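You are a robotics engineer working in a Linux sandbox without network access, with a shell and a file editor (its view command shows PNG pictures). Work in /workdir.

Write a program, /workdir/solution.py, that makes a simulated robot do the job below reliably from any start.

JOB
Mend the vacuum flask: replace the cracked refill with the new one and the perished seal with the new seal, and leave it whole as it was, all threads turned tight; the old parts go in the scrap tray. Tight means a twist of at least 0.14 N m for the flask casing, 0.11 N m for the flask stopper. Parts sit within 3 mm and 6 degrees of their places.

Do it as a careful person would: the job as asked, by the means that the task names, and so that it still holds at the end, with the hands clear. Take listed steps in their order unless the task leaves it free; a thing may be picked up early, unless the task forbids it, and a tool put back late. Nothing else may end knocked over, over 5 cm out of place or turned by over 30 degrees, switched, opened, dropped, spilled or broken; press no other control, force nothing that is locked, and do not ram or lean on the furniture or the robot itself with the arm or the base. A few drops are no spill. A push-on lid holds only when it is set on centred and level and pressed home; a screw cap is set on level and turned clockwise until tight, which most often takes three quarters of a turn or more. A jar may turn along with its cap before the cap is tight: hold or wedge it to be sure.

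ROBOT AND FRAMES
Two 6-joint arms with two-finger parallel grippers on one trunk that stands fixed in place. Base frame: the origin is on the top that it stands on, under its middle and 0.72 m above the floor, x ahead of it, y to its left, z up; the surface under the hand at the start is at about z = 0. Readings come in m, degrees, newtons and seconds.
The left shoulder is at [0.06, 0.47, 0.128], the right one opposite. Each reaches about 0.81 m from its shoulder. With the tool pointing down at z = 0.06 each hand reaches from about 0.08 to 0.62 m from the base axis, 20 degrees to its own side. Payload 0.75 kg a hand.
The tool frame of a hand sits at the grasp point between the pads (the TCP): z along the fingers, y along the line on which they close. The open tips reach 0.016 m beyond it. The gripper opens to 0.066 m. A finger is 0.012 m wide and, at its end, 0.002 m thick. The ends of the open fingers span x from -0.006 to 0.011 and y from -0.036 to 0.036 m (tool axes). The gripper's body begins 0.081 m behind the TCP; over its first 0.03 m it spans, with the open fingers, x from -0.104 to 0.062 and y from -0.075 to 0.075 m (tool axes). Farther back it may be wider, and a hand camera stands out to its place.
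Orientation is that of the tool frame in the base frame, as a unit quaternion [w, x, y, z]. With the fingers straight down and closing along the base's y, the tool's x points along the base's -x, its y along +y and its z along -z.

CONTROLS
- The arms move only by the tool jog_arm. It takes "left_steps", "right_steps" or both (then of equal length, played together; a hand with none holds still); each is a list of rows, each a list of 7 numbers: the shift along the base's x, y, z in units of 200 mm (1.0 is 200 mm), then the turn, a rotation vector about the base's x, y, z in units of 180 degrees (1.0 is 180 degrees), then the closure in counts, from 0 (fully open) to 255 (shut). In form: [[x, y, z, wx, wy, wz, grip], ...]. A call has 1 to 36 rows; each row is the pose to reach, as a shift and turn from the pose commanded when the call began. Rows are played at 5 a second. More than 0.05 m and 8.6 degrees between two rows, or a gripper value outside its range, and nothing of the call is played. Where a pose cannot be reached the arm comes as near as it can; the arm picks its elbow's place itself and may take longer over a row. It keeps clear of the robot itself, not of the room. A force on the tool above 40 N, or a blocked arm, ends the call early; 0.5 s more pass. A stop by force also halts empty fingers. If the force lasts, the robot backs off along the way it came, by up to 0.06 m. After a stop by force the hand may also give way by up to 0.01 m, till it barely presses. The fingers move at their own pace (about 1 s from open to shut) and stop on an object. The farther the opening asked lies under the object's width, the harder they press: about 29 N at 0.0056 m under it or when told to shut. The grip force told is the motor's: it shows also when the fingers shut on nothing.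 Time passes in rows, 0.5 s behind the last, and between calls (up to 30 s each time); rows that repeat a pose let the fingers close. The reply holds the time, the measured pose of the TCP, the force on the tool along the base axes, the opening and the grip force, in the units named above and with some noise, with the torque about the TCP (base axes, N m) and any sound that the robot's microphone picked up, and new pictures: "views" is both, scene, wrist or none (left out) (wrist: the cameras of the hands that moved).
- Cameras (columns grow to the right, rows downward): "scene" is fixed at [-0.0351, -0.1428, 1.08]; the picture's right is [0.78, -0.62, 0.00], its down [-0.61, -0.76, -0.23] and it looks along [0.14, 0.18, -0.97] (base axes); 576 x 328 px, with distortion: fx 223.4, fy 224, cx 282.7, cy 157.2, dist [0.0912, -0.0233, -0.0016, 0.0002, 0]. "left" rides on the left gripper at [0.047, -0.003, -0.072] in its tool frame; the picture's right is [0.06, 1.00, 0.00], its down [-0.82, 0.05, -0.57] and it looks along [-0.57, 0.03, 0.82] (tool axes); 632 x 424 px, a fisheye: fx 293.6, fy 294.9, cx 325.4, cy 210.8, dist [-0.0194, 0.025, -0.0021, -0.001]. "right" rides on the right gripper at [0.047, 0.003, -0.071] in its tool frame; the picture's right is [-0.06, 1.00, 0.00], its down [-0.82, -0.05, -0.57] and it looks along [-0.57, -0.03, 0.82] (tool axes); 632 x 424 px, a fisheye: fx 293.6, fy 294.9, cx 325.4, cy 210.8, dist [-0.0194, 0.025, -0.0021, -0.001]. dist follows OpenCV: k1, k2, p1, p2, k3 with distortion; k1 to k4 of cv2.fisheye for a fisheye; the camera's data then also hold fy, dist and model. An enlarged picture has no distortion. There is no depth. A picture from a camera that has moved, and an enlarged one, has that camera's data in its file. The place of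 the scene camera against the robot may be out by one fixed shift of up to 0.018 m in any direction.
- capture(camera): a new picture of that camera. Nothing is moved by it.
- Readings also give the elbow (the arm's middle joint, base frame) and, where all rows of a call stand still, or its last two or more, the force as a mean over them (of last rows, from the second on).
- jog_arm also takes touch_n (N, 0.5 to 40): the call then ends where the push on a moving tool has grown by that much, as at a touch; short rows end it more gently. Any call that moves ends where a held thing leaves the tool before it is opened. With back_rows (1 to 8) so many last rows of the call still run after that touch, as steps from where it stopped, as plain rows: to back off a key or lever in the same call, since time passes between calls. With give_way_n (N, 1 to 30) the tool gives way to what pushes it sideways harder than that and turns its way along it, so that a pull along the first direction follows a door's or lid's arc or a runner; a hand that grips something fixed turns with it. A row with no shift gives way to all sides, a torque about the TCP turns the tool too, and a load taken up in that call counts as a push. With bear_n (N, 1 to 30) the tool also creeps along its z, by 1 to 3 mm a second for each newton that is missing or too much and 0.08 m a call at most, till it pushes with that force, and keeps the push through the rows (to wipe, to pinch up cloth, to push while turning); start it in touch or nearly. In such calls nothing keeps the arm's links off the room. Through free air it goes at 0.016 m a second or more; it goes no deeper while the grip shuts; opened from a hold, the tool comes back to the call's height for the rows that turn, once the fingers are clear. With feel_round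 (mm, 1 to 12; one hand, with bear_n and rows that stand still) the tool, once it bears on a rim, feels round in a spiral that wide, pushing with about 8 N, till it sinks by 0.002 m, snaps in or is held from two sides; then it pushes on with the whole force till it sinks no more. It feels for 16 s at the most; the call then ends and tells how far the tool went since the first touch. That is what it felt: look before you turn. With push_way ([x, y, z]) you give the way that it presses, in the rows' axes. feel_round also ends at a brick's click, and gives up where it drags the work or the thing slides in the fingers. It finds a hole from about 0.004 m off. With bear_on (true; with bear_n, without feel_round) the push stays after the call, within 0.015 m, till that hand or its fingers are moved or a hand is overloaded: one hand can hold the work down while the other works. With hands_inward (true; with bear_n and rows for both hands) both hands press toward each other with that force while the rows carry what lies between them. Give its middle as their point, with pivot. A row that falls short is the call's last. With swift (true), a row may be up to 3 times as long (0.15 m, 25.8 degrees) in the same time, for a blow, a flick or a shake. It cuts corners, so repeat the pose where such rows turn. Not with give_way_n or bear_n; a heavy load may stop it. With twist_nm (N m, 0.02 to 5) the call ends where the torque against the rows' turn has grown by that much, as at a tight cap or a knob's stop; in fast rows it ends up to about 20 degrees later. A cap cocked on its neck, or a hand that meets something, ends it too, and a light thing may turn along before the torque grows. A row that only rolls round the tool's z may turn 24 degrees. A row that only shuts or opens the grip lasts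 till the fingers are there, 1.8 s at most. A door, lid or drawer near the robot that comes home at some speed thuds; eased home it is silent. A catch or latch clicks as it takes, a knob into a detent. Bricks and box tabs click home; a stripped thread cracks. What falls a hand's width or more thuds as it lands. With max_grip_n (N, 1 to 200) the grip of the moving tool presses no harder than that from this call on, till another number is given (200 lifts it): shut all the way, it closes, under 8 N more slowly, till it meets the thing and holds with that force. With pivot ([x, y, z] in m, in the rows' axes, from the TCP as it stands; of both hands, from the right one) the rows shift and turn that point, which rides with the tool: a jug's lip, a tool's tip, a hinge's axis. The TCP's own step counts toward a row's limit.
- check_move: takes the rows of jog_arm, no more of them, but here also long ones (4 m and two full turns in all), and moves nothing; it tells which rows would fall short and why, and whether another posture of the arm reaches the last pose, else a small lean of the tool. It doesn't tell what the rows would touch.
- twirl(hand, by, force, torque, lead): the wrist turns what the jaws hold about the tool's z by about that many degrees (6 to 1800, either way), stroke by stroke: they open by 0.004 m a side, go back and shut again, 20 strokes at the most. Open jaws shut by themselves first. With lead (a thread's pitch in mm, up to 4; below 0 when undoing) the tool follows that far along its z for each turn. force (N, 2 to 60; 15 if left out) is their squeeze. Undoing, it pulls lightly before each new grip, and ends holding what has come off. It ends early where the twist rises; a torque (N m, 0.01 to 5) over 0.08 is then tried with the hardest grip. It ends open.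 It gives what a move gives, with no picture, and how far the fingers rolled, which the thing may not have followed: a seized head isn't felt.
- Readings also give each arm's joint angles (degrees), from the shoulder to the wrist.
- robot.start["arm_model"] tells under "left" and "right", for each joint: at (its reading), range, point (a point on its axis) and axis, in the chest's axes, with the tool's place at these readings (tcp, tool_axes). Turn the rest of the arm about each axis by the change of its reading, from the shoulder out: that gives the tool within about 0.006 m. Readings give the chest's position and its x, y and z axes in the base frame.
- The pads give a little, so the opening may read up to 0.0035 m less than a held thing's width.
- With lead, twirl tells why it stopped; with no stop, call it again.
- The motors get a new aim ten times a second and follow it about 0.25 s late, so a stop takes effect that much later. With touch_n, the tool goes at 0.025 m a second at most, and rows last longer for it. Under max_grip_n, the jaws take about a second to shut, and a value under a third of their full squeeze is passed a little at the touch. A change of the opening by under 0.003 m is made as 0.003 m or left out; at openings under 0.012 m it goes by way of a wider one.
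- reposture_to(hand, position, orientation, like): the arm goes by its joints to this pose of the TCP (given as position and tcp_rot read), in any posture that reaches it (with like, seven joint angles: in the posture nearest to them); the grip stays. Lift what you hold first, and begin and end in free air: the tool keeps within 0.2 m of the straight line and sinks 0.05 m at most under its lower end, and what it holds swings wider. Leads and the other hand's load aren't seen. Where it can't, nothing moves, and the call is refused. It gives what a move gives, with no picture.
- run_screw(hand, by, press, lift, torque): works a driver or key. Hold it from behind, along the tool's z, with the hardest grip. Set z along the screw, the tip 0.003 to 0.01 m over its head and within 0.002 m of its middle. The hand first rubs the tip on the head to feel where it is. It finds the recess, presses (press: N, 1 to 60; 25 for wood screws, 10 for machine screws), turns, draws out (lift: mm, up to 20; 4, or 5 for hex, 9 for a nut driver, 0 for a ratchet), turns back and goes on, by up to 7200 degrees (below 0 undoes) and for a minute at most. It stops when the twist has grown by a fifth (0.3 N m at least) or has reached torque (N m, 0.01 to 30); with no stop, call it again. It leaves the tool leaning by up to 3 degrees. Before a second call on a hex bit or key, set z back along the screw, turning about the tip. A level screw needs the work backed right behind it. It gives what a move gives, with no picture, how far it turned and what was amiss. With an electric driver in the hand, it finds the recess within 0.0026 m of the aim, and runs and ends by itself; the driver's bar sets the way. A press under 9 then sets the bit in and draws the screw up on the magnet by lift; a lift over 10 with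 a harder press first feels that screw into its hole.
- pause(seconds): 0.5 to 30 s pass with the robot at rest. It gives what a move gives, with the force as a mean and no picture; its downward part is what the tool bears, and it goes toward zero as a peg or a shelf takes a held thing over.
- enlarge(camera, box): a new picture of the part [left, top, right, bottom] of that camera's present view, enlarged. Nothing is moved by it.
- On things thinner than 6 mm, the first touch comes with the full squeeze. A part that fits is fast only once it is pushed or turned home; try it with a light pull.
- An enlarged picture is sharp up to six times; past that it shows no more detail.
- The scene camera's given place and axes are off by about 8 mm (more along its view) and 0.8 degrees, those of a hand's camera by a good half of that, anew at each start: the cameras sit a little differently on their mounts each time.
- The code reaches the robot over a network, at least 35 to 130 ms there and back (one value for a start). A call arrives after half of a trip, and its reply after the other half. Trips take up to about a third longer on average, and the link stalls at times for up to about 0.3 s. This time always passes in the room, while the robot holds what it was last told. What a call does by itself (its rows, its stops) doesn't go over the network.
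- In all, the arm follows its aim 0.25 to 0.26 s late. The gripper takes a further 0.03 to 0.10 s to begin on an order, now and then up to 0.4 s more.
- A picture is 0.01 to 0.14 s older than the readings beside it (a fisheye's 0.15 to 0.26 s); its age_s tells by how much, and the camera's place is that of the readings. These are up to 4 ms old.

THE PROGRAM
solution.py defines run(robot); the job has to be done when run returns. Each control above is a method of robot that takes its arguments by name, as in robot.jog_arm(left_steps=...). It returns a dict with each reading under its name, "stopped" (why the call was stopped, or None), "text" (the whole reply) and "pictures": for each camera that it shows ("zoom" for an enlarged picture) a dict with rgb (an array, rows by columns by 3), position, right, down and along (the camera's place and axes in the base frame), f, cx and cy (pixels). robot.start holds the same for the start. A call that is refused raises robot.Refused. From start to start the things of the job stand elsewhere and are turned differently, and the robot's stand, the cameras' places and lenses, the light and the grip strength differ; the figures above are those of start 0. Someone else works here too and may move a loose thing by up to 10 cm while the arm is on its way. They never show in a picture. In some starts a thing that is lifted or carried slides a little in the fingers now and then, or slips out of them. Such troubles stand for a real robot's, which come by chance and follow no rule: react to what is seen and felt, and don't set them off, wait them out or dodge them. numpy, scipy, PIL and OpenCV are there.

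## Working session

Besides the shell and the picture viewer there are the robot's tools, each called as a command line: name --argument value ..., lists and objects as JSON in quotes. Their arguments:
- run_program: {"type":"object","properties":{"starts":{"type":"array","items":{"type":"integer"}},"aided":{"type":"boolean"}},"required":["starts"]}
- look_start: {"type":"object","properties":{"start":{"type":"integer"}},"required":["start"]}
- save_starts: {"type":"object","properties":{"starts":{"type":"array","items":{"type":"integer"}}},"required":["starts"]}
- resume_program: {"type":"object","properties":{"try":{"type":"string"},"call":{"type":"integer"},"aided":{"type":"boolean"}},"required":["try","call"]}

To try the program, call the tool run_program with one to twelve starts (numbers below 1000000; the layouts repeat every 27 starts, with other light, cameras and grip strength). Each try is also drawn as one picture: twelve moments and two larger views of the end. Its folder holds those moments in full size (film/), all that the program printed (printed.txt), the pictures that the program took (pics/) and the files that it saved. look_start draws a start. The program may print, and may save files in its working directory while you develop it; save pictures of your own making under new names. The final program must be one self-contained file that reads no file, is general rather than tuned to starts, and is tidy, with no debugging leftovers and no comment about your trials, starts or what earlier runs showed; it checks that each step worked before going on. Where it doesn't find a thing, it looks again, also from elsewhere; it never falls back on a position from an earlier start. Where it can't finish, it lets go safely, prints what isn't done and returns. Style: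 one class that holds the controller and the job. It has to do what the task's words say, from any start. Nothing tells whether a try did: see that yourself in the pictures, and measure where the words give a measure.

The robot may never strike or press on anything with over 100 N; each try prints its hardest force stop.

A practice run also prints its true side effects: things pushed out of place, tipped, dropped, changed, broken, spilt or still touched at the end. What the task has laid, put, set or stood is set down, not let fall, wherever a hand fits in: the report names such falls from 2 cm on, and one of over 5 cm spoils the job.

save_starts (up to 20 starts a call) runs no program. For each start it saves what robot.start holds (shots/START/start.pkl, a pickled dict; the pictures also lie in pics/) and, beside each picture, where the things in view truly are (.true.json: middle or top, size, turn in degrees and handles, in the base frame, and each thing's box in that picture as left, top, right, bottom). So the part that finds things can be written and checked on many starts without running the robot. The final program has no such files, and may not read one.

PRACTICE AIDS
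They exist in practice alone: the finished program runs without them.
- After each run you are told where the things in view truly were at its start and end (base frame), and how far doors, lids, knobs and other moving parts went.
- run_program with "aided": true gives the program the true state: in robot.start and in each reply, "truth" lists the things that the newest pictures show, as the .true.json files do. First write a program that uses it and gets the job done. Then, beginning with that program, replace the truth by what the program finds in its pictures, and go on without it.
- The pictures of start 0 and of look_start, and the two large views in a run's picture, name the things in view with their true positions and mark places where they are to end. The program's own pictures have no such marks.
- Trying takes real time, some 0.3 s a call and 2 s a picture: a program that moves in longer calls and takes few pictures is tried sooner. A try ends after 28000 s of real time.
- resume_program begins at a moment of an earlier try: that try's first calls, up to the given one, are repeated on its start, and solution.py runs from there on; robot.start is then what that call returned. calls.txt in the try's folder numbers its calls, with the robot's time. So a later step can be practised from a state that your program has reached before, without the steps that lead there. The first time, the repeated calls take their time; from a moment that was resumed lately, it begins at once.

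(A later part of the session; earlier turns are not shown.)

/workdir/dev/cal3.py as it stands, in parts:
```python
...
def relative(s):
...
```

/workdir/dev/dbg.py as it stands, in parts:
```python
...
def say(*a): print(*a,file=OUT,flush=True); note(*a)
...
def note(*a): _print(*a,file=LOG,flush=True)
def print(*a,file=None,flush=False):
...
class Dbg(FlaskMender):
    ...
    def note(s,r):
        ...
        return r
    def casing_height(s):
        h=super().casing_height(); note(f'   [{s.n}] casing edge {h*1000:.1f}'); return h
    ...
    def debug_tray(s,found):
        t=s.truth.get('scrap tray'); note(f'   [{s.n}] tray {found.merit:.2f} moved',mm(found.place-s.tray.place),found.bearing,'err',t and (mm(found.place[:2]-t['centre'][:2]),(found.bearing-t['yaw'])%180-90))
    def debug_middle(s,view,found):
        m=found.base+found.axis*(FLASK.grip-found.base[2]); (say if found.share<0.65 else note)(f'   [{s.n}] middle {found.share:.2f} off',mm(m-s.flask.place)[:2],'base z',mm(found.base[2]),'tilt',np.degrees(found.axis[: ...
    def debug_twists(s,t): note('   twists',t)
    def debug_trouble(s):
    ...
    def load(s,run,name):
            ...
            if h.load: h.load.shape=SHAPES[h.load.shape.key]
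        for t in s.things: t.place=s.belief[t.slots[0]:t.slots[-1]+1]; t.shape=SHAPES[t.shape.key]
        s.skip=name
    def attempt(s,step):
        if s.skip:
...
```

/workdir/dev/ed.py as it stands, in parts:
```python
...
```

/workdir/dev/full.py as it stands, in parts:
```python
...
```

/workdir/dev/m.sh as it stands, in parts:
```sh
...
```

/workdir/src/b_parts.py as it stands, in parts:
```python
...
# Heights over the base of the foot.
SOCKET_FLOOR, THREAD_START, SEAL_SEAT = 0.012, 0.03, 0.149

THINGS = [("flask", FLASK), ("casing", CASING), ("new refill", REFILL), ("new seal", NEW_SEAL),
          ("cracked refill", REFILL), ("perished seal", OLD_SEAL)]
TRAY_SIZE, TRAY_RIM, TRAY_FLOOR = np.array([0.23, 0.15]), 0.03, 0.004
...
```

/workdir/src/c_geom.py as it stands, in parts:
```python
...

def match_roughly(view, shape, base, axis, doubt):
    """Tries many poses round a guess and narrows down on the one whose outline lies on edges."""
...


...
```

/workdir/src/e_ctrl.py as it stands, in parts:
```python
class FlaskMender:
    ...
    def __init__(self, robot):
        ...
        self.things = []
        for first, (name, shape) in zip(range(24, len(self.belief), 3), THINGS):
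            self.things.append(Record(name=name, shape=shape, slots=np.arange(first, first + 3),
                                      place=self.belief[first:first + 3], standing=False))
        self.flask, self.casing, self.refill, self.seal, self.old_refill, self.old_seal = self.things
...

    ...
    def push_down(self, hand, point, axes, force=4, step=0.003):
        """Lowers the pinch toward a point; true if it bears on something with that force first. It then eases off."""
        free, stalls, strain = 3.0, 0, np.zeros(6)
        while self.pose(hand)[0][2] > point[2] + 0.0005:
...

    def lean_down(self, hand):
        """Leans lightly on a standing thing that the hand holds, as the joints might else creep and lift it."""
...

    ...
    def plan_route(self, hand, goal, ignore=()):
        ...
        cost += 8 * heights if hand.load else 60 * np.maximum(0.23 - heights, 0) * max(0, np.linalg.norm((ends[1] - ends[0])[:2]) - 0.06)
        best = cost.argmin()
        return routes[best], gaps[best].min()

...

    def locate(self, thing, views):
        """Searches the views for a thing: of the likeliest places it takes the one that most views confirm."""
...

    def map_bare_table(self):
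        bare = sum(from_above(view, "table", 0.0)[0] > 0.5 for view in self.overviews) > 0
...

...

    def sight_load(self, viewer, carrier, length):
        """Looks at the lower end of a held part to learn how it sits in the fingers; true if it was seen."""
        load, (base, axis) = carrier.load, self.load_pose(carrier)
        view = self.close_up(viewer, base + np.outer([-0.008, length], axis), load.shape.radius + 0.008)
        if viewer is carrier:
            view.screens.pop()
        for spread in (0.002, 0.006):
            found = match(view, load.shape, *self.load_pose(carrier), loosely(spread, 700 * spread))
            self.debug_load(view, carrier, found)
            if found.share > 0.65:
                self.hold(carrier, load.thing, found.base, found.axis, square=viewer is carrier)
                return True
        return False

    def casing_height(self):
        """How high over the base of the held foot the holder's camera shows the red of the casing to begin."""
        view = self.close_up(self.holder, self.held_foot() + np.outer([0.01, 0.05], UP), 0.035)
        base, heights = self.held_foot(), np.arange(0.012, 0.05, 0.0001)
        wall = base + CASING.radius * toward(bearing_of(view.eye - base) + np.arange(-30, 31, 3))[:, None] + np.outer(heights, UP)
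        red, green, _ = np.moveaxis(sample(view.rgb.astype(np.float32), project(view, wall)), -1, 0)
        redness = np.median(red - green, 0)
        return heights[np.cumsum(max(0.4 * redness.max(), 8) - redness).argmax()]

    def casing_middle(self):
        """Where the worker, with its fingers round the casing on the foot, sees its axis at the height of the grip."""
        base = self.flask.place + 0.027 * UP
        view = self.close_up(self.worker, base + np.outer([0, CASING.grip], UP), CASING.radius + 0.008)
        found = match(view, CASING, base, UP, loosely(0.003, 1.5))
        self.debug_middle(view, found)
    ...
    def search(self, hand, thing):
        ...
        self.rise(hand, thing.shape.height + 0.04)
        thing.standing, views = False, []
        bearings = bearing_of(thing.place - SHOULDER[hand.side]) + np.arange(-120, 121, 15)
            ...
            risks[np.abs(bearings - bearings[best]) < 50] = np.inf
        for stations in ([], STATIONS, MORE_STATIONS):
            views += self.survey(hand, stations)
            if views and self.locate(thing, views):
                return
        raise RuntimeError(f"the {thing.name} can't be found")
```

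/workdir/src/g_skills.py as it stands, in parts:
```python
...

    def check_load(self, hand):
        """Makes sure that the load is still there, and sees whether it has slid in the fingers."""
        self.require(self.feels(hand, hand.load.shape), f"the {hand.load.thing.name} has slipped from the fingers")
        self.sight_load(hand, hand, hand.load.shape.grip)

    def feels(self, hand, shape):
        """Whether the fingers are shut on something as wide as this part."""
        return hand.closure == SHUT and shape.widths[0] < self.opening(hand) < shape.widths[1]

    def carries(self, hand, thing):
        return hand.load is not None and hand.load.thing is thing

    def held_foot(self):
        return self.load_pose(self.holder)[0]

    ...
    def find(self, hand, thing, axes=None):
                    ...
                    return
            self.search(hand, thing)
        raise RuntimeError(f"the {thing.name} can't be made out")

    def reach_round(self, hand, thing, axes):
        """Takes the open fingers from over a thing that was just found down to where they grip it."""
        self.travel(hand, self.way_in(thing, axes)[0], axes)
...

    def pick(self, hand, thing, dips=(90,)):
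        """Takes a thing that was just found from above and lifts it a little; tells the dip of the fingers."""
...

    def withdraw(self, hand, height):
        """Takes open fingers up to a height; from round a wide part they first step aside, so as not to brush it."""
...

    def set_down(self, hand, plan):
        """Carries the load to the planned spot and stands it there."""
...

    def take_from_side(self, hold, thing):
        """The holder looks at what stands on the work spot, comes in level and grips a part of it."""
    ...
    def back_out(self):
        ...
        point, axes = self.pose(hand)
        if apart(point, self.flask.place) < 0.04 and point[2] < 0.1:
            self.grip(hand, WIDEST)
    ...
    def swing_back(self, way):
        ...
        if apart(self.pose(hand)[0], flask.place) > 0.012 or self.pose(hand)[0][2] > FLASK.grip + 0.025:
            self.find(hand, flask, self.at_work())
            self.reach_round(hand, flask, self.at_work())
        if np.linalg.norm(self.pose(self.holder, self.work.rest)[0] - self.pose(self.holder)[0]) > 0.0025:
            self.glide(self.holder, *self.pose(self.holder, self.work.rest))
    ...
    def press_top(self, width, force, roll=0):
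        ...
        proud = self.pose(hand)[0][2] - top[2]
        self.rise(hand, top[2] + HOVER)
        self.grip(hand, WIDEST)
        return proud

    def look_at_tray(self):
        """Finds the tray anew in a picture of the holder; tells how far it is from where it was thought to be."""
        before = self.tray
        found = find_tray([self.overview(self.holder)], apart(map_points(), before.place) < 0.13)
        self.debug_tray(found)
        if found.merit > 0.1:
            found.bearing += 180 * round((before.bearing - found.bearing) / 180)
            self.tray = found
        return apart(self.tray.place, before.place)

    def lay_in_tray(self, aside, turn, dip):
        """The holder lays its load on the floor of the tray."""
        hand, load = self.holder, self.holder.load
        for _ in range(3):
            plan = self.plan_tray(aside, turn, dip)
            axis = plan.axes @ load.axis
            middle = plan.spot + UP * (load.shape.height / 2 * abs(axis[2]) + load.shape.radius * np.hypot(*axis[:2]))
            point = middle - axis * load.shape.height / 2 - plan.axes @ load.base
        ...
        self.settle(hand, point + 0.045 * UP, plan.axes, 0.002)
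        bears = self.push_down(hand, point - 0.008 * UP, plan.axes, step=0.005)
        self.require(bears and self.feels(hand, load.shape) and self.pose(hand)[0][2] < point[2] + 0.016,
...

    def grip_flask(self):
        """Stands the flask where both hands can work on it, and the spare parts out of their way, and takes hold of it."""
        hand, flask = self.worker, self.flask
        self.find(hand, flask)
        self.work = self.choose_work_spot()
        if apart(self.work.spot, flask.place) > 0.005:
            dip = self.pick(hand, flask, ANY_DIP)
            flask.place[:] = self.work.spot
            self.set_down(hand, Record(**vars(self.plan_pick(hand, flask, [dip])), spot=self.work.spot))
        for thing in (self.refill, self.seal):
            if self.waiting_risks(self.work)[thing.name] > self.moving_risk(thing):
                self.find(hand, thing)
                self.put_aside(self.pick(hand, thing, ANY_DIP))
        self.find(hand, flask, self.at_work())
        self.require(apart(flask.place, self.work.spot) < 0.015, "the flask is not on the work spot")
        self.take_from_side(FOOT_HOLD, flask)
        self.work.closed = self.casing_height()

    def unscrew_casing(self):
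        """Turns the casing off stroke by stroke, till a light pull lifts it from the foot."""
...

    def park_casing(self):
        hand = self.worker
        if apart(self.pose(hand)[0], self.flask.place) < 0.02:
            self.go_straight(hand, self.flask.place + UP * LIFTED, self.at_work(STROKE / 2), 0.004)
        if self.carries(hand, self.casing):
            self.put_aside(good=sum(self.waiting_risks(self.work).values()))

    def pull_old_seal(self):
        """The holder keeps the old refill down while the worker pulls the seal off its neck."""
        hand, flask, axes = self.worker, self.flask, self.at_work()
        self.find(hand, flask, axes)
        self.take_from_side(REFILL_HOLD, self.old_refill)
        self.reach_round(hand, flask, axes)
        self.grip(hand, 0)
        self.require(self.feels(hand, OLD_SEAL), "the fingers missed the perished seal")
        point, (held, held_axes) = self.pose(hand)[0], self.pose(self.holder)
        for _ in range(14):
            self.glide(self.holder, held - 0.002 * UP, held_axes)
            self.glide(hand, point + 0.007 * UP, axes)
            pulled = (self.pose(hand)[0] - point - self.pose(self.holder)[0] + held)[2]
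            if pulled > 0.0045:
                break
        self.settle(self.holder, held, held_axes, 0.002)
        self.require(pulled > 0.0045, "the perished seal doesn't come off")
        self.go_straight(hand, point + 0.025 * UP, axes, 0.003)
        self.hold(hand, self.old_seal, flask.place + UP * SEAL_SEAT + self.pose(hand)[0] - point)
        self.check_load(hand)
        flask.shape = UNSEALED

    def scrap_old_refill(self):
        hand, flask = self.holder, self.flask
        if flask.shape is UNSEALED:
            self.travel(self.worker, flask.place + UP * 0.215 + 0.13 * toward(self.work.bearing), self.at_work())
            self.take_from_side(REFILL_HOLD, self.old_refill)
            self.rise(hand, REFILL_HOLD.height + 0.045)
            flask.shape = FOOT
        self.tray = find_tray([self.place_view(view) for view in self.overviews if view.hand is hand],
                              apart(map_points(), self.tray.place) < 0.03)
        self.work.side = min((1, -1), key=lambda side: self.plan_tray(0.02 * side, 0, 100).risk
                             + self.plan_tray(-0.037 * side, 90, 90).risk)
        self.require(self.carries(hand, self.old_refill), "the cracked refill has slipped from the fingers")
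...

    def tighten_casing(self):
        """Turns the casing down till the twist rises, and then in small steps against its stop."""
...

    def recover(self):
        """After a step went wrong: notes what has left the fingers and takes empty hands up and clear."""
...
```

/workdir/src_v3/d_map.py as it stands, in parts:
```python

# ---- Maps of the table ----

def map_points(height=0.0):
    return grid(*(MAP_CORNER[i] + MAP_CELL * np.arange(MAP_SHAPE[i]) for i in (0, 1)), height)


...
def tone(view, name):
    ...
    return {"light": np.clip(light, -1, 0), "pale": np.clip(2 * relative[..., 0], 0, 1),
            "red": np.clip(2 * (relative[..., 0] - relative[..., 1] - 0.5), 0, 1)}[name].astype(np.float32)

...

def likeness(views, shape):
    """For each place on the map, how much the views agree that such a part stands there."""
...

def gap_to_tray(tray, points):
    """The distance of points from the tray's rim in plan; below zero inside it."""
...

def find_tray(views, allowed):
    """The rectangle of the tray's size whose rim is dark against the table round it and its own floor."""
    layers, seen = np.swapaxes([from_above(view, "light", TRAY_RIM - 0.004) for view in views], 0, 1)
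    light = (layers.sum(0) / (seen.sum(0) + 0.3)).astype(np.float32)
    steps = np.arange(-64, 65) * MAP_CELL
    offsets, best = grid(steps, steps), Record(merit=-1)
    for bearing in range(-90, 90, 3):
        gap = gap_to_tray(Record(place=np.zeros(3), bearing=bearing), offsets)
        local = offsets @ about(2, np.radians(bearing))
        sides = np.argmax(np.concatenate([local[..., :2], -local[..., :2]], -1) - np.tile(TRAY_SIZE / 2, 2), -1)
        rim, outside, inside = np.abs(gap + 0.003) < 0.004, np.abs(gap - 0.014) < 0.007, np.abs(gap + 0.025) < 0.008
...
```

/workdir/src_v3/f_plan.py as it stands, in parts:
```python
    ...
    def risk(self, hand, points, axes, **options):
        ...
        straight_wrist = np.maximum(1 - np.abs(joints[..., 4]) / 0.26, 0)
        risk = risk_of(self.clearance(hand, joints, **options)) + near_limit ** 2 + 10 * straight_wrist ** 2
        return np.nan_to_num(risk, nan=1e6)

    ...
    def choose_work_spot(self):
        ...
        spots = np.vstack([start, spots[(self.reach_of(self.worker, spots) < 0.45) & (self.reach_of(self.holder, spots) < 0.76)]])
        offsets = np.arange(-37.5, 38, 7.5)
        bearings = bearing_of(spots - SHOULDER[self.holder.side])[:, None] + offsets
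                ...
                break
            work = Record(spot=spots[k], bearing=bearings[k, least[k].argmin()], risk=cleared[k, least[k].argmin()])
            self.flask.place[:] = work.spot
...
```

View /workdir/v/m.png

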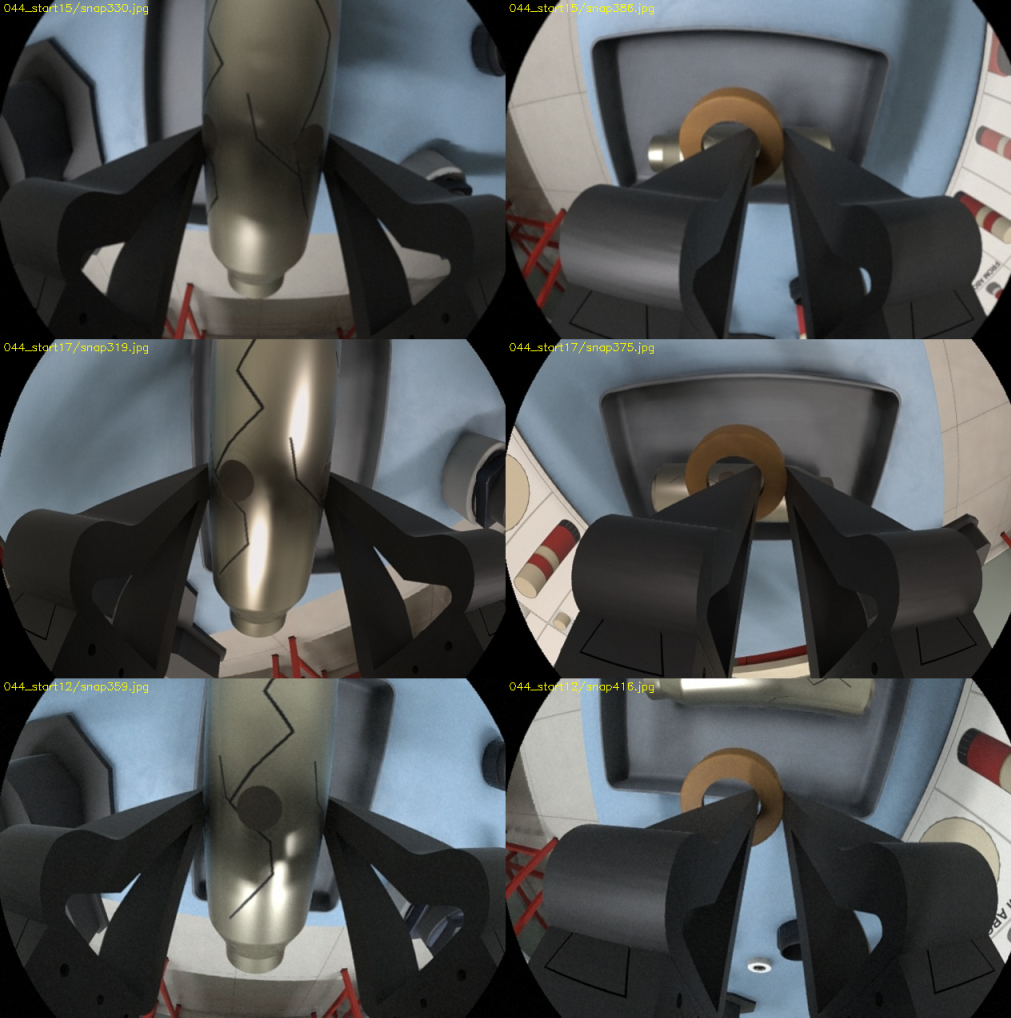

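```bash
cd /workdir; rm -rf src_v4; cp -r src src_v4; cd dev; cat > e1.py <<'P'
from ed import *
# ---- parts
sub(B,'''SOCKET_FLOOR, THREAD_START, SEAL_SEAT = 0.012, 0.03, 0.149

THINGS = [("flask", FLASK), ("casing", CASING), ("new refill", REFILL), ("new seal", NEW_SEAL),
          ("cracked refill", REFILL), ("perished seal", OLD_SEAL)]''','''SOCKET_FLOOR, CASING_SEAT, THREAD_START, SEAL_SEAT = 0.012, 0.024, 0.03, 0.149

# Each thing's name and shape, and the shape that the flask has with it.
THINGS = [("flask", FLASK, None), ("casing", CASING, FLASK), ("new refill", REFILL, UNSEALED),
          ("new seal", NEW_SEAL, SEALED), ("cracked refill", REFILL, UNSEALED), ("perished seal", OLD_SEAL, SEALED)]''')
sub(E,'''        for first, (name, shape) in zip(range(24, len(self.belief), 3), THINGS):
            self.things.append(Record(name=name, shape=shape, slots=np.arange(first, first + 3),
                                      place=self.belief[first:first + 3], standing=False))''','''        for first, (name, shape, stage) in zip(range(24, len(self.belief), 3), THINGS):
            self.things.append(Record(name=name, shape=shape, stage=stage, slots=np.arange(first, first + 3),
                                      place=self.belief[first:first + 3], standing=False, lying=None))''')
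# ---- maps
sub(D,'''            "red": np.clip(2 * (relative[..., 0] - relative[..., 1] - 0.5), 0, 1)}[name].astype(np.float32)''','''            "warm": np.clip(relative[..., 0] - relative[..., 2], 0, 1),
            "red": np.clip(2 * (relative[..., 0] - relative[..., 1] - 0.5), 0, 1)}[name].astype(np.float32)''')
sub(D,'''def likeness(views, shape):''','''def merged(views, name, height):
    """The mean of a tone on the map over several views; zero where none of them shows it."""
    layers, seen = np.swapaxes([from_above(view, name, height) for view in views], 0, 1)
    return (layers.sum(0) / (seen.sum(0) + 0.3)).astype(np.float32)


def likeness(views, shape):''')
cut(D,'def gap_to_tray','def find_tray','''def gap_to_rectangle(points, bearing, size):
    """The distance of points in plan from the edge of a rectangle about the origin; below zero inside it."""
    local = np.abs(points @ about(2, np.radians(bearing)))[..., :2] - np.asarray(size) / 2
    return np.linalg.norm(np.maximum(local, 0), axis=-1) + np.minimum(local.max(-1), 0)


def gap_to_tray(tray, points):
    return gap_to_rectangle(points - tray.place, tray.bearing, TRAY_SIZE)


def rectangles(values, size, bearings):
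    """For each bearing and place, how much higher the values are within a rectangle than just round it."""
    merits = []
    for bearing in bearings:
        gap = gap_to_rectangle(NEARBY, bearing, size)
        inside, outside = (gap < 0) & (gap > -0.025), (gap > 0.003) & (gap < 0.02)
        kernel = inside / inside.sum() - outside / outside.sum()
        merits.append(cv2.filter2D(values.astype(np.float32), -1, kernel.astype(np.float32)))
    return np.array(merits)


''')
sub(D,'''    layers, seen = np.swapaxes([from_above(view, "light", TRAY_RIM - 0.004) for view in views], 0, 1)
    light = (layers.sum(0) / (seen.sum(0) + 0.3)).astype(np.float32)
    steps = np.arange(-64, 65) * MAP_CELL
    offsets, best = grid(steps, steps), Record(merit=-1)
    for bearing in range(-90, 90, 3):
        gap = gap_to_tray(Record(place=np.zeros(3), bearing=bearing), offsets)
        local = offsets @ about(2, np.radians(bearing))
''','''    light, best = merged(views, "light", TRAY_RIM - 0.004), Record(merit=-1)
    for bearing in range(-90, 90, 3):
        gap, local = gap_to_rectangle(NEARBY, bearing, TRAY_SIZE), NEARBY @ about(2, np.radians(bearing))
''')
sub(D,'''# ---- Maps of the table ----
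''','''# ---- Maps of the table ----

NEARBY = grid(*[np.arange(-64, 65) * MAP_CELL] * 2)

''')
# ---- push_down
cut(E,'        free, stalls, strain = 3.0','    def lean_down','''        free, push, stalls, strain = 5.0, 0.0, 0, np.zeros(6)
        while self.pose(hand)[0][2] > point[2] + 0.0005:
            height = self.pose(hand)[0][2]
            if stalls < 2 and push < free + 8:
                strain += self.glide(hand, np.r_[point[:2], height - step], axes)
            else:
                strain += self.nudge(hand, -0.0025 * UP)
            push = self.reading[hand.side + "_ft_force"][2]
            if height - self.pose(hand)[0][2] > step / 2 and push < free + 4:
                free, stalls, strain = push, 0, np.zeros(6)
                continue
            stalls += 1
            if push - free > force + 10 * (stalls == 1) or push > 32 or stalls > 5 + force / 1.5:
                self.nudge(hand, -0.8 * strain[:3], -0.8 * strain[3:], 0.005)
                return True
        return False

''')
# ---- routes
sub(E,'''        best = cost.argmin()
        return routes[best], gaps[best].min()''','''        best, at_ends = cost.argmin(), self.clearance(hand, np.array([start, goal]), ignore, hand.load, table=True)
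        self.require(gaps[best].min() > min(0, *at_ends) - 0.02, f"the {hand.side} hand has no free way")
        return routes[best], gaps[best].min()''')
sub(F,'''        risk = risk_of(self.clearance(hand, joints, **options)) + near_limit ** 2 + 10 * straight_wrist ** 2
        return np.nan_to_num(risk, nan=1e6)''','''        behind_post = (points[..., 0] < 0) & (points[..., 1] * SHOULDER[hand.side][1] < 0)
        risk = risk_of(self.clearance(hand, joints, **options)) + near_limit ** 2 + 10 * straight_wrist ** 2
        return np.nan_to_num(risk + 100 * behind_post, nan=1e6)''')
sub(F,'offsets = np.arange(-37.5, 38, 7.5)','offsets = np.arange(-52.5, 53, 7.5)')
P
python3 e1.py; cat off.py; python3 ws.py 2>&1 | tail -1; cd ..; dev/m.sh dev/full.py; cd dev; python3 ws.py 044_start13 044_start14 044_start15 044_start2 044_start11 043_start7| grep -v "^  "
```

```text
import sys,glob,pickle
sys.path.insert(0,'/workdir')
src=''.join(open(f).read() for f in sorted(glob.glob('/workdir/src/*.py')))
exec(compile(src,'src','exec'))
from mont import mont
np.set_printoptions(precision=4, suppress=True, linewidth=200)
def mm(v): return (np.asarray(v)*1000).round(1)
SURV=sorted(glob.glob('/workdir/runs/02[01]_start*/survey.pkl'))
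def load(f):
    d=pickle.load(open(f,'rb')); d['views']=[Record(**v) for v in d['views']]; return d
def bgr(a): return cv2.cvtColor(a,cv2.COLOR_RGB2BGR).copy()
ValueError: need at least one array to concatenate
044_start13 [ 145. -275.    0.] -76.0 1.84
044_start14 [175. 205.   0.] 95.0 1.19
044_start15 [190. -65.   0.] -76.0 0.31
044_start2 [175.  40.   0.] 77.0 0.42
044_start11 [ 325. -140.    0.] -44.0 0.47
043_start7 [265.  85.   0.] 85.0 0.39
```

```bash
cd /workdir/dev; cat > e2.py <<'P'
from ed import *
sub(C,'''def match_roughly(view''','''def outline_contrast(view, image, shape, base, axis, reach):
    """How much of a round part's outline lies within so many pixels of strong edges in a view's image."""
    points, tangents = outline(view, shape, base, axis, 32)
    if not len(points):
        return 0.0
    pixels, normals, _ = edge_frames(view, points, tangents)
    sides = sample(image, np.stack([pixels + reach * normals, pixels - reach * normals]))
    return (np.minimum(np.linalg.norm(sides[0] - sides[1], axis=-1), 0.2) - 0.07).sum()


def match_roughly(view''')
# ---- looking
cut(E,'    def locate(self, thing, views):','    def map_bare_table','''    def possible_places(self, thing):
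        """The cells of the map where a thing may have got to."""
        points = map_points(0.01)
        reach = np.min([apart(points, shoulder) for shoulder in SHOULDER.values()], 0)
        allowed = (self.room_at(points) > 0.5 * thing.shape.radius) & (ring_mean(self.bare, 0.035, 0.06) > 0.4)
        if thing is self.old_refill or thing is self.old_seal:
            allowed |= gap_to_tray(self.tray, points) < 0
        return allowed & (reach > 0.11) & (reach < 0.6)

    def ground(self, place):
        """The point of the table, or of the tray's floor, under a place."""
        return np.r_[place[:2], TRAY_FLOOR if self.tray is not None and gap_to_tray(self.tray, place) < 0 else 0.0]

    def locate(self, thing, views):
        """Searches the views for a standing thing: of the likeliest places it takes the one that most views confirm."""
        thing.standing = False
        before, best = (self.belief.copy(), self.doubt.copy()), (0, None, None)
        for place, merit in peaks(likeness(views, thing.shape) * self.possible_places(thing), 3):
            self.debug_peak(thing, place, merit)
            if merit > 0.06:
                self.put(thing, self.ground(place), 0.004 if self.flask.standing else 0.02)
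                tried = merit * self.study(thing, views), self.belief.copy(), self.doubt.copy()
                best = tried if tried[0] > best[0] else best
                self.belief[:], self.doubt[:] = before
        thing.standing = best[0] > 0
        if thing.standing:
            self.belief[:], self.doubt[:] = best[1:]
        for view in views:
            self.place_view(view)
        return thing.standing

    def locate_fallen(self, thing, views):
        """Searches the views for a long part that lies on its side."""
        shape, bearings, fits = thing.shape, np.arange(0, 180, 6), []
        merits = rectangles(merged(views, "warm", shape.radius), (shape.height, 2 * shape.radius), bearings)
        for place, merit in peaks(merits.max(0) * self.possible_places(thing), 3):
            middle, along = self.ground(place) + shape.radius * UP, toward(on_map(bearings[merits.argmax(0)], place))
            self.debug_peak(thing, place, merit)
            for view in sorted(views, key=lambda view: np.linalg.norm(view.eye - middle))[:4 if merit > 0.2 else 0]:
                if in_sight(view, middle + np.outer([-0.5, 0, 0.5], along * shape.height)).all():
                    fits += [match(view, shape, middle - axis * shape.height / 2, axis, loosely(0.008, 4))
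                             for axis in (along, -along)]
        fits = [fit for fit in fits if fit.share > 0.6]
        self.debug_fallen(thing, fits)
        if fits:
            thing.lying = max(fits, key=lambda fit: fit.share)
            thing.place[:] = self.ground(thing.lying.base + thing.lying.axis * shape.height / 2)
        return bool(fits)

''')
cut(E,'    def sight_load','    def casing_height','''    def sight_load(self, viewer, carrier, length):
        """Looks at the lower end of a held part to learn how it sits in the fingers; true if it was seen."""
        load, (base, axis) = carrier.load, self.load_pose(carrier)
        view = self.close_up(viewer, base + np.outer([-0.008, length], axis), load.shape.radius + 0.008)
        if viewer is carrier:
            view.screens.pop()
        for spread in (0.002, 0.006):
            found = match(view, load.shape, *self.load_pose(carrier), loosely(spread, 700 * spread))
            self.debug_load(view, carrier, found)
            if found.share > 0.65:
                self.hold(carrier, load.thing, found.base, found.axis, square=viewer is carrier)
                return True
        return False

    def sight_slid_load(self, hand):
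        """Tries all the ways that a long part may have slid down between the pads and swung about them."""
        view, load, (point, axes) = self.overview(hand), hand.load, self.pose(hand)
        view.screens.pop()
        image = smoothed(view.rgb, 3.0)
        poses = [(point + swing @ (load.base - slide * load.axis), swing @ load.axis)
                 for swing in axes @ about(1, np.radians(np.arange(-96, 97, 4))) for slide in np.arange(-0.01, 0.065, 0.005)]
        poses.sort(key=lambda pose: -outline_contrast(view, image, load.shape, *pose, 7))
        found = max((match(view, load.shape, *pose, loosely(0.003, 2.5)) for pose in poses[:8]), key=lambda fit: fit.share)
        self.debug_load(view, hand, found)
        if found.share > 0.55:
            self.hold(hand, load.thing, found.base, found.axis, square=True)

''')
cut(E,'''        for stations in ([], STATIONS, MORE_STATIONS):
            views += self.survey(hand, stations)
            if views and''',None,'''        for stations in ([], STATIONS, MORE_STATIONS):
            views += self.survey(hand, stations)
            if views and (self.locate(thing, views) or thing.shape.height > 0.1 and self.locate_fallen(thing, views)):
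                return
        raise RuntimeError(f"the {thing.name} can't be found")
''')
sub(E,'''        thing.standing, views = False, []''','''        thing.standing, thing.lying, views = False, None, []''')

# ---- handling
cut(G,'    def check_load','    def feels','''    def check_load(self, hand):
        """Makes sure that the load is still there, and sees whether it has slid or swung in the fingers."""
        shape = hand.load.shape
        self.require(self.feels(hand, shape), f"the {hand.load.thing.name} has slipped from the fingers")
        if not self.sight_load(hand, hand, shape.grip) and shape.height > 0.1:
            self.sight_slid_load(hand)

    @staticmethod
    def load_dip(hand):
        """How far the fingers dip when the load is upright."""
        dip = np.degrees(np.arctan2(-hand.load.axis[2], -hand.load.axis[0]))
        return 90 if abs(dip - 90) < 12 else dip

''')
sub(G,'''            self.search(hand, thing)
        raise RuntimeError(f"the {thing.name} can't be made out")''','''            self.search(hand, thing)
            if thing.lying:
                self.pick_fallen(hand, thing)
                self.put_aside(hand)
        raise RuntimeError(f"the {thing.name} can't be made out")''')
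cut(G,'    def pick(self','    def withdraw','''    def lift(self, hand, thing, base, axis=UP):
        """Shuts the fingers on a thing whose base is there and lifts it a little."""
        self.grip(hand, 0, thing.shape.squeeze)
        self.require(self.feels(hand, thing.shape), f"the fingers missed the {thing.name}")
        self.hold(hand, thing, base, axis, square=True)
        thing.standing, thing.lying = False, None
        self.rise(hand, self.pose(hand)[0][2] + 0.02)

    def pick(self, hand, thing, dips=(90,)):
        """Takes a standing thing that was just found."""
        plan = self.plan_pick(hand, thing, dips)
        self.require(plan.risk < 6, f"there is no room to take the {thing.name}")
        self.reach_round(hand, thing, plan.axes)
        self.lift(hand, thing, thing.place)

    def pick_fallen(self, hand, thing):
        """Takes a part that lies on its side, with the fingers leaning toward its base so that it can be stood up."""
        shape, found, dips = thing.shape, thing.lying, np.array([120, 110, 100, 90])
        grip = found.base + found.axis * shape.grip - 0.007 * UP
        risks = self.risk(hand, grip + np.zeros((4, 3)), attitude(bearing_of(found.axis), dips)) + 0.01 * (120 - dips)
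        self.require(risks.min() < 10, f"there is no room to take the fallen {thing.name}")
        axes = attitude(bearing_of(found.axis), dips[risks.argmin()])
        self.travel(hand, grip + 0.12 * UP, axes)
        for height in (shape.radius + 0.02, 0):
            view = self.close_up(hand, found.base + np.outer([0, shape.height], found.axis), shape.radius + 0.015)
            found = match(view, shape, found.base, found.axis, loosely(0.006, 3))
            self.debug_fit(view, thing, found)
            self.require(found.share > 0.6, f"the fallen {thing.name} is no longer in its place")
            grip, axes = found.base + found.axis * shape.grip - 0.007 * UP, attitude(bearing_of(found.axis), dips[risks.argmin()])
            self.settle(hand, grip + (shape.radius + 0.02) * UP, axes)
            self.go_straight(hand, grip + height * UP, axes)
        self.lift(hand, thing, found.base, found.axis)

    def lift_off(self, hand):
        """Takes a load that is over the flask straight up till it is seen to be clear of it."""
        for _ in range(5):
            base = self.load_pose(hand)[0]
            short = self.flask.shape.height + 0.024 - base[2]
            if not self.flask.standing or apart(base, self.flask.place) > 0.03 or short < 0.008:
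                return
            self.rise(hand, self.pose(hand)[0][2] + short)
            self.check_load(hand)

''')
cut(G,'    def set_down','    def take_from_side','''    def bring(self, hand, base, axes):
        """Carries the load till it hangs upright with its base at a place, and checks it there."""
        self.travel(hand, *self.upright(hand, base, axes))
        self.check_load(hand)
        self.require(self.load_pose(hand)[1][2] > 0.98, f"the {hand.load.thing.name} has swung in the fingers")

    def set_down(self, hand, plan):
        """Carries the load to the planned spot and stands it there."""
        thing = hand.load.thing
        self.bring(hand, plan.spot + 0.025 * UP, plan.axes)
        bears = self.push_down(hand, *self.upright(hand, plan.spot - 0.008 * UP, plan.axes))
        self.require(bears and self.feels(hand, hand.load.shape) and self.load_pose(hand)[0][2] < 0.015,
                     f"the {thing.name} didn't meet the table")
        self.put(thing, self.load_pose(hand)[0] * [1, 1, 0], 0.003)
        self.let_go(hand)

    def put_aside(self, hand, good=0.0):
        """Stands the load where it is out of the way and easily taken again."""
        self.lift_off(hand)
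        self.set_down(hand, self.choose_spot(hand, hand.load.thing, self.load_pose(hand)[0] * [1, 1, 0], self.load_dip(hand),
                                             lambda: sum(self.waiting_risks(self.work).values()), good))

    def make_room(self, *things):
        """The worker moves those of the waiting parts that stand in the way of the work, or are hard to take."""
        hand = self.worker
        for thing in things:
            if not thing.standing:
                self.find(hand, thing)
            if self.waiting_risks(self.work)[thing.name] > self.moving_risk(thing):
                self.find(hand, thing)
                self.pick(hand, thing, ANY_DIP)
                self.put_aside(hand)

    def fetch(self, thing):
        """The worker takes a waiting part from straight above; one that stands or sits badly for that is moved first."""
        hand = self.worker
        if self.carries(hand, thing) and self.load_dip(hand) != 90:
            self.put_aside(hand)
        if not self.carries(hand, thing):
            self.find(hand, thing)
            if self.plan_pick(hand, thing).risk > self.plan_pick(hand, thing, ANY_DIP).risk + 2 * MOVING_RISK:
                self.pick(hand, thing, ANY_DIP)
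                self.put_aside(hand)
                self.find(hand, thing)
            self.pick(hand, thing)

''')
sub(G,'''        if apart(point, self.flask.place) < 0.04 and point[2] < 0.1:''','''        if apart(point, self.flask.place) < 0.04 and point[2] < 0.16:''')
sub(G,'''            self.find(hand, flask, self.at_work())
            self.reach_round(hand, flask, self.at_work())
        if np''','''            self.put(self.casing, flask.place + UP * (CASING_SEAT + self.casing_height() - self.work.closed), 0.002)
            self.casing.standing = False
            self.reach_round(hand, self.casing, self.at_work())
        if np''')
sub(G,'''        self.rise(hand, top[2] + HOVER)
        self.grip(hand, WIDEST)''','''        self.rise(hand, top[2] + max(proud, 0) + HOVER)
        self.grip(hand, WIDEST)''')
cut(G,'    def look_at_tray','    def lay_in_tray','''    def look_at_tray(self):
        """Finds the tray anew in what the holder sees past its load; tells how far it is from where it was thought to be."""
        before, points = self.tray, map_points()
        table, seen = from_above(self.overview(self.holder), "table", TRAY_RIM)
        covered = (seen - 2 * table) * (self.bare | (gap_to_tray(before, points) < 0))
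        turns = np.arange(-40, 41, 4)
        merits = rectangles(covered, TRAY_SIZE, before.bearing + turns)
        merits -= 0.001 * np.abs(turns)[:, None, None] + 0.5 * apart(points, before.place)
        place, merit = next(peaks(merits.max(0), 1))
        self.debug_tray(Record(place=place, bearing=before.bearing + on_map(turns[merits.argmax(0)], place), merit=merit,
                               gain=merit - on_map(merits[turns == 0][0], before.place)))
        if merit > on_map(merits[turns == 0][0], before.place) + 0.06:
            self.bare |= gap_to_tray(before, points) < 0
            self.tray = Record(place=place, bearing=before.bearing + on_map(turns[merits.argmax(0)], place), merit=merit)
        return apart(self.tray.place, before.place)

''')
sub(G,"plan.axes, step=0.005)","plan.axes, step=0.004)")
cut(G,'    def grip_flask','    def unscrew_casing','''    def grip_flask(self):
        """Stands the flask where both hands can work on it, and the spare parts out of their way, and takes hold of it."""
        hand, flask = self.worker, self.flask
        if hand.load:
            self.put_aside(hand)
        for thing in [part for part in (self.refill, self.seal) if not part.standing] + [flask]:
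            self.find(hand, thing)
        self.work = self.choose_work_spot()
        if apart(self.work.spot, flask.place) > 0.005:
            self.pick(hand, flask, ANY_DIP)
            flask.place[:] = self.work.spot
            self.set_down(hand, Record(**vars(self.plan_pick(hand, flask, [self.load_dip(hand)])), spot=self.work.spot))
        self.make_room(self.refill, self.seal)
        self.find(hand, flask, self.at_work())
        self.require(apart(flask.place, self.work.spot) < 0.015, "the flask is not on the work spot")
        self.take_from_side(FOOT_HOLD, flask)
        self.work.closed = self.casing_height()

''')
cut(G,'    def park_casing','    def tighten_casing','''    def park_casing(self):
        hand = self.worker
        if self.flask.shape is FLASK:
            self.unscrew_casing()
        if self.carries(hand, self.casing):
            self.put_aside(hand, sum(self.waiting_risks(self.work).values()))
        else:
            self.make_room(self.casing)

    def pull_old_seal(self):
        """The holder keeps the old refill down while the worker pulls the seal off its neck."""
        hand, flask, axes = self.worker, self.flask, self.at_work()
        if flask.shape is SEALED:
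            self.find(hand, flask, axes)
            self.take_from_side(REFILL_HOLD, self.old_refill)
            self.reach_round(hand, flask, axes)
            self.grip(hand, 0)
            self.require(self.feels(hand, OLD_SEAL), "the fingers missed the perished seal")
            point, (held, held_axes) = self.pose(hand)[0], self.pose(self.holder)
            for _ in range(14):
                self.glide(self.holder, held - 0.002 * UP, held_axes)
                self.glide(hand, point + 0.007 * UP, axes)
                pulled = (self.pose(hand)[0] - point - self.pose(self.holder)[0] + held)[2]
                if pulled > 0.0045:
                    break
            self.settle(self.holder, held, held_axes, 0.002)
            self.require(pulled > 0.0045, "the perished seal doesn't come off")
            self.hold(hand, self.old_seal, flask.place + UP * SEAL_SEAT + self.pose(hand)[0] - point)
            flask.shape = UNSEALED
        if hand.load:
            self.lift_off(hand)
        self.travel(hand, flask.place + UP * 0.215 + 0.13 * toward(self.work.bearing), axes)

    def in_tray(self, thing):
        """Whether an old part that has got out of the fingers is found in the tray."""
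        if not thing.standing and not any(self.carries(hand, thing) for hand in self.hands):
            self.search(min(self.hands, key=lambda hand: self.reach_of(hand, thing.place) + bool(hand.load)), thing)
            return gap_to_tray(self.tray, thing.place) < -0.015
        return False

    def scrap_old_refill(self):
        hand, flask, refill = self.holder, self.flask, self.old_refill
        self.tray = find_tray([self.place_view(view) for view in self.overviews if view.hand is hand],
                              apart(map_points(), self.tray.place) < 0.03) if not self.work.side else self.tray
        self.work.side = min((1, -1), key=lambda side: self.plan_tray(0.02 * side, 0, 100).risk
                             + self.plan_tray(-0.037 * side, 90, 90).risk)
        if flask.shape is UNSEALED:
            self.take_from_side(REFILL_HOLD, refill)
            flask.shape = FOOT
        if self.in_tray(refill):
            return
        if refill.lying:
            self.pick_fallen(hand, refill)
        elif not hand.load:
            self.find(hand, refill)
            self.pick(hand, refill, (10, 30))
        self.lift_off(hand)
        self.lay_in_tray(0.02 * self.work.side, 0, 90 + self.load_dip(hand))

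    def scrap_old_seal(self):
        """The worker stands the old seal where the holder can take it, and the holder lays it in the tray."""
        hand, seal = self.holder, self.old_seal

        def holder_risk():
            return self.plan_pick(hand, seal, ANY_DIP[:3], others=[]).risk

        if self.in_tray(seal):
            return self.park(self.worker)
        if seal.standing and holder_risk() > 2:
            self.find(self.worker, seal)
            self.pick(self.worker, seal, ANY_DIP)
        if self.carries(self.worker, seal):
            self.set_down(self.worker, self.choose_spot(self.worker, seal, self.flask.place, self.load_dip(self.worker), holder_risk))
        self.park(self.worker)
        if not self.carries(hand, seal):
            self.find(hand, seal)
            self.pick(hand, seal, ANY_DIP)
        self.lay_in_tray(-0.037 * self.work.side, 90, self.load_dip(hand))

    def fit_new_refill(self):
        hand, flask = self.worker, self.flask
        if not self.carries(self.holder, flask):
            self.find(hand, flask)
            self.park(hand)
            self.take_from_side(FOOT_HOLD, flask)
        if flask.shape is FOOT:
            self.fetch(self.refill)
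            self.bring(hand, flask.place + UP * 0.06, self.at_work())
            self.lower_on_foot(SOCKET_FLOOR, self.at_work())
            self.let_go(hand)
            flask.shape = UNSEALED
        self.put(flask, flask.place, 0.002)
        self.find(hand, flask, self.at_work())

    def lower_on_neck(self):
        """Sets the new seal on the refill's neck, which it looks at past the seal."""
        hand, flask, axes = self.worker, self.flask, self.at_work()
        for offset in ([0, 0, 0], [0, 0, 0], [0.0012, 0, 0], [-0.0012, 0, 0], [0, 0.0012, 0], [0, -0.0012, 0]):
            self.lift_off(hand)
            self.bring(hand, flask.place + UP * 0.183, axes)
            self.measure(hand, flask)
            self.go_straight(hand, *self.upright(hand, flask.place + offset + UP * 0.163, axes), step=0.01)
            self.push_down(hand, *self.upright(hand, flask.place + offset + UP * SEAL_SEAT, axes), step=0.002)
            self.check_load(hand)
            base, axis = self.load_pose(hand)
            self.debug_neck(base, axis)
            if base[2] < SEAL_SEAT + 0.0073 and axis[2] > 0.99:
                return
        raise RuntimeError("the new seal doesn't go onto the neck")

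    def fit_new_seal(self):
        hand, flask = self.worker, self.flask
        if flask.shape is UNSEALED:
            self.fetch(self.seal)
            self.lower_on_neck()
            self.let_go(hand)
            flask.shape = SEALED
        self.require(any(self.press_top(0.029, force, roll) < 0.0013 for force, roll in ((17, 0), (27, 30), (27, -30))),
                     "the new seal doesn't go home")
        self.put(flask, flask.place, 0.002)
        self.travel(hand, self.way_in(flask, self.at_work())[0], self.at_work())
        self.require(self.has_on(hand, self.seal, UNSEALED), "the new seal is not on the neck")

    def put_casing_on(self):
        hand, flask, axes = self.worker, self.flask, self.at_work(STROKE / 2)
        if flask.shape is FLASK:
            return
        self.fetch(self.casing)
        self.lift_off(hand)
        self.bring(hand, flask.place + UP * 0.185, axes)
        self.settle(hand, *self.upright(hand, flask.place + UP * 0.178, axes))
        self.require(not self.push_down(hand, *self.upright(hand, flask.place + UP * 0.14, axes), step=0.006),
                     "the casing meets the seal")
        self.go_straight(hand, *self.upright(hand, flask.place + UP * 0.08, axes), 0.002)
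        self.check_load(hand)
        self.lower_on_foot(THREAD_START, axes)
        self.nudge(hand, -0.003 * UP)
        self.roll(hand, -STROKE)
        self.put(flask, self.load_pose(hand)[0] * [1, 1, 0], 0.001)
        flask.shape, hand.load = FLASK, None

''')
cut(G,'    def recover','    def attempt','''    def has_on(self, hand, thing, without):
        """Looks whether a part is on the flask, or whether that has the given shape without it, and notes which."""
        flask = self.flask
        view = self.close_up(hand, flask.place + np.outer([0, thing.stage.height + 0.01], UP), 0.04)
        shares = [match(view, shape, flask.place, UP, loosely(0.004, 1.5)).share for shape in (thing.stage, without)]
        self.debug_stage(view, thing, shares)
        flask.shape = thing.stage if shares[0] > max(shares[1], 0.5) else without
        thing.place[:] = flask.place
        return flask.shape is thing.stage

    def recover(self):
        """After a step went wrong: takes empty hands up and clear, and notes what has left the fingers."""
        self.call("pause", seconds=1.0)
        for hand in self.hands:
            if hand.load and self.feels(hand, hand.load.shape):
                continue
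            lost, base = (hand.load.thing, self.load_pose(hand)[0]) if hand.load else (None, None)
            hand.load = None
            if hand is self.holder and self.work:
                self.back_out()
            self.grip(hand, WIDEST if self.opening(hand) > 0.03 else 0.022)
            self.withdraw(hand, FLASK.height + 0.03)
            self.grip(hand, WIDEST)
            if lost:
                print(f"The {lost.name} has left the {hand.side} hand.")
                if lost.stage and apart(base, self.flask.place) < 0.025:
                    self.travel(hand, *self.lookout(hand))
                    self.has_on(hand, lost, self.flask.shape)
                lost.place[:] = base * [1, 1, 0]

    def lookout(self, hand):
        """A pose from which the hand sees the whole flask, even with its casing loose."""
        if hand is self.worker:
            return self.flask.place + 0.25 * UP + 0.03 * toward(self.work.bearing), self.at_work()
        return self.flask.place + 0.14 * UP - 0.09 * toward(self.work.bearing), attitude(self.work.bearing, 30)

''')
sub(F,"work = Record(spot=spots[k], bearing=bearings[k, least[k].argmin()], risk=cleared[k, least[k].argmin()])","work = Record(spot=spots[k], bearing=bearings[k, least[k].argmin()], risk=cleared[k, least[k].argmin()], side=0)")
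sub('/workdir/dev/dbg.py','''    def debug_twists''','''    def debug_neck(s,base,axis): note(f'   [{s.n}] on neck',mm(base-s.flask.place-SEAL_SEAT*UP),np.degrees(axis[:2]).round(1)); s.tr('new seal','new refill',out=note)
    def debug_stage(s,view,thing,shares):
        (note if shares[0]>shares[1]+0.15 and thing is s.seal else say)(f'   [{s.n}] stage {thing.name}',np.round(shares,2)); cv2.imwrite(f'snap{s.n:03d}.jpg',cv2.cvtColor(view.rgb,cv2.COLOR_RGB2BGR))
    def debug_fallen(s,thing,fits): say(f'   [{s.n}] fallen',[(round(f.share,2),mm(f.base+f.axis*thing.shape.height/2).round().tolist(),round(bearing_of(f.axis))) for f in fits])
    def debug_twists''')
sub('/workdir/dev/dbg.py',"t.shape=SHAPES[t.shape.key]\n","t.shape=SHAPES[t.shape.key]; t.stage=dict((a,c) for a,b,c in THINGS)[t.name]; t.lying=getattr(t,'lying',None)\n        if s.work and not hasattr(s.work,'side'): s.work.side=0\n")
sub('/workdir/dev/dbg.py',"note(f'   [{s.n}] tray {found.merit:.2f} moved'","(say if found.gain>0.06 else note)(f'   [{s.n}] tray {found.merit:.2f} gain {found.gain:.2f} moved'")
P
python3 e2.py; cd ..; dev/m.sh dev/full.py; grep -n "LIFTED" src/*.py
```

```text
src/b_parts.py:75:HOVER, LIFTED = 0.015, 0.29
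src/f_plan.py:44:                 for height, roll in ((FLASK.grip, -STROKE / 2), (FLASK.grip, STROKE / 2), (FLASK.grip, 0), (LIFTED, 0))]
```

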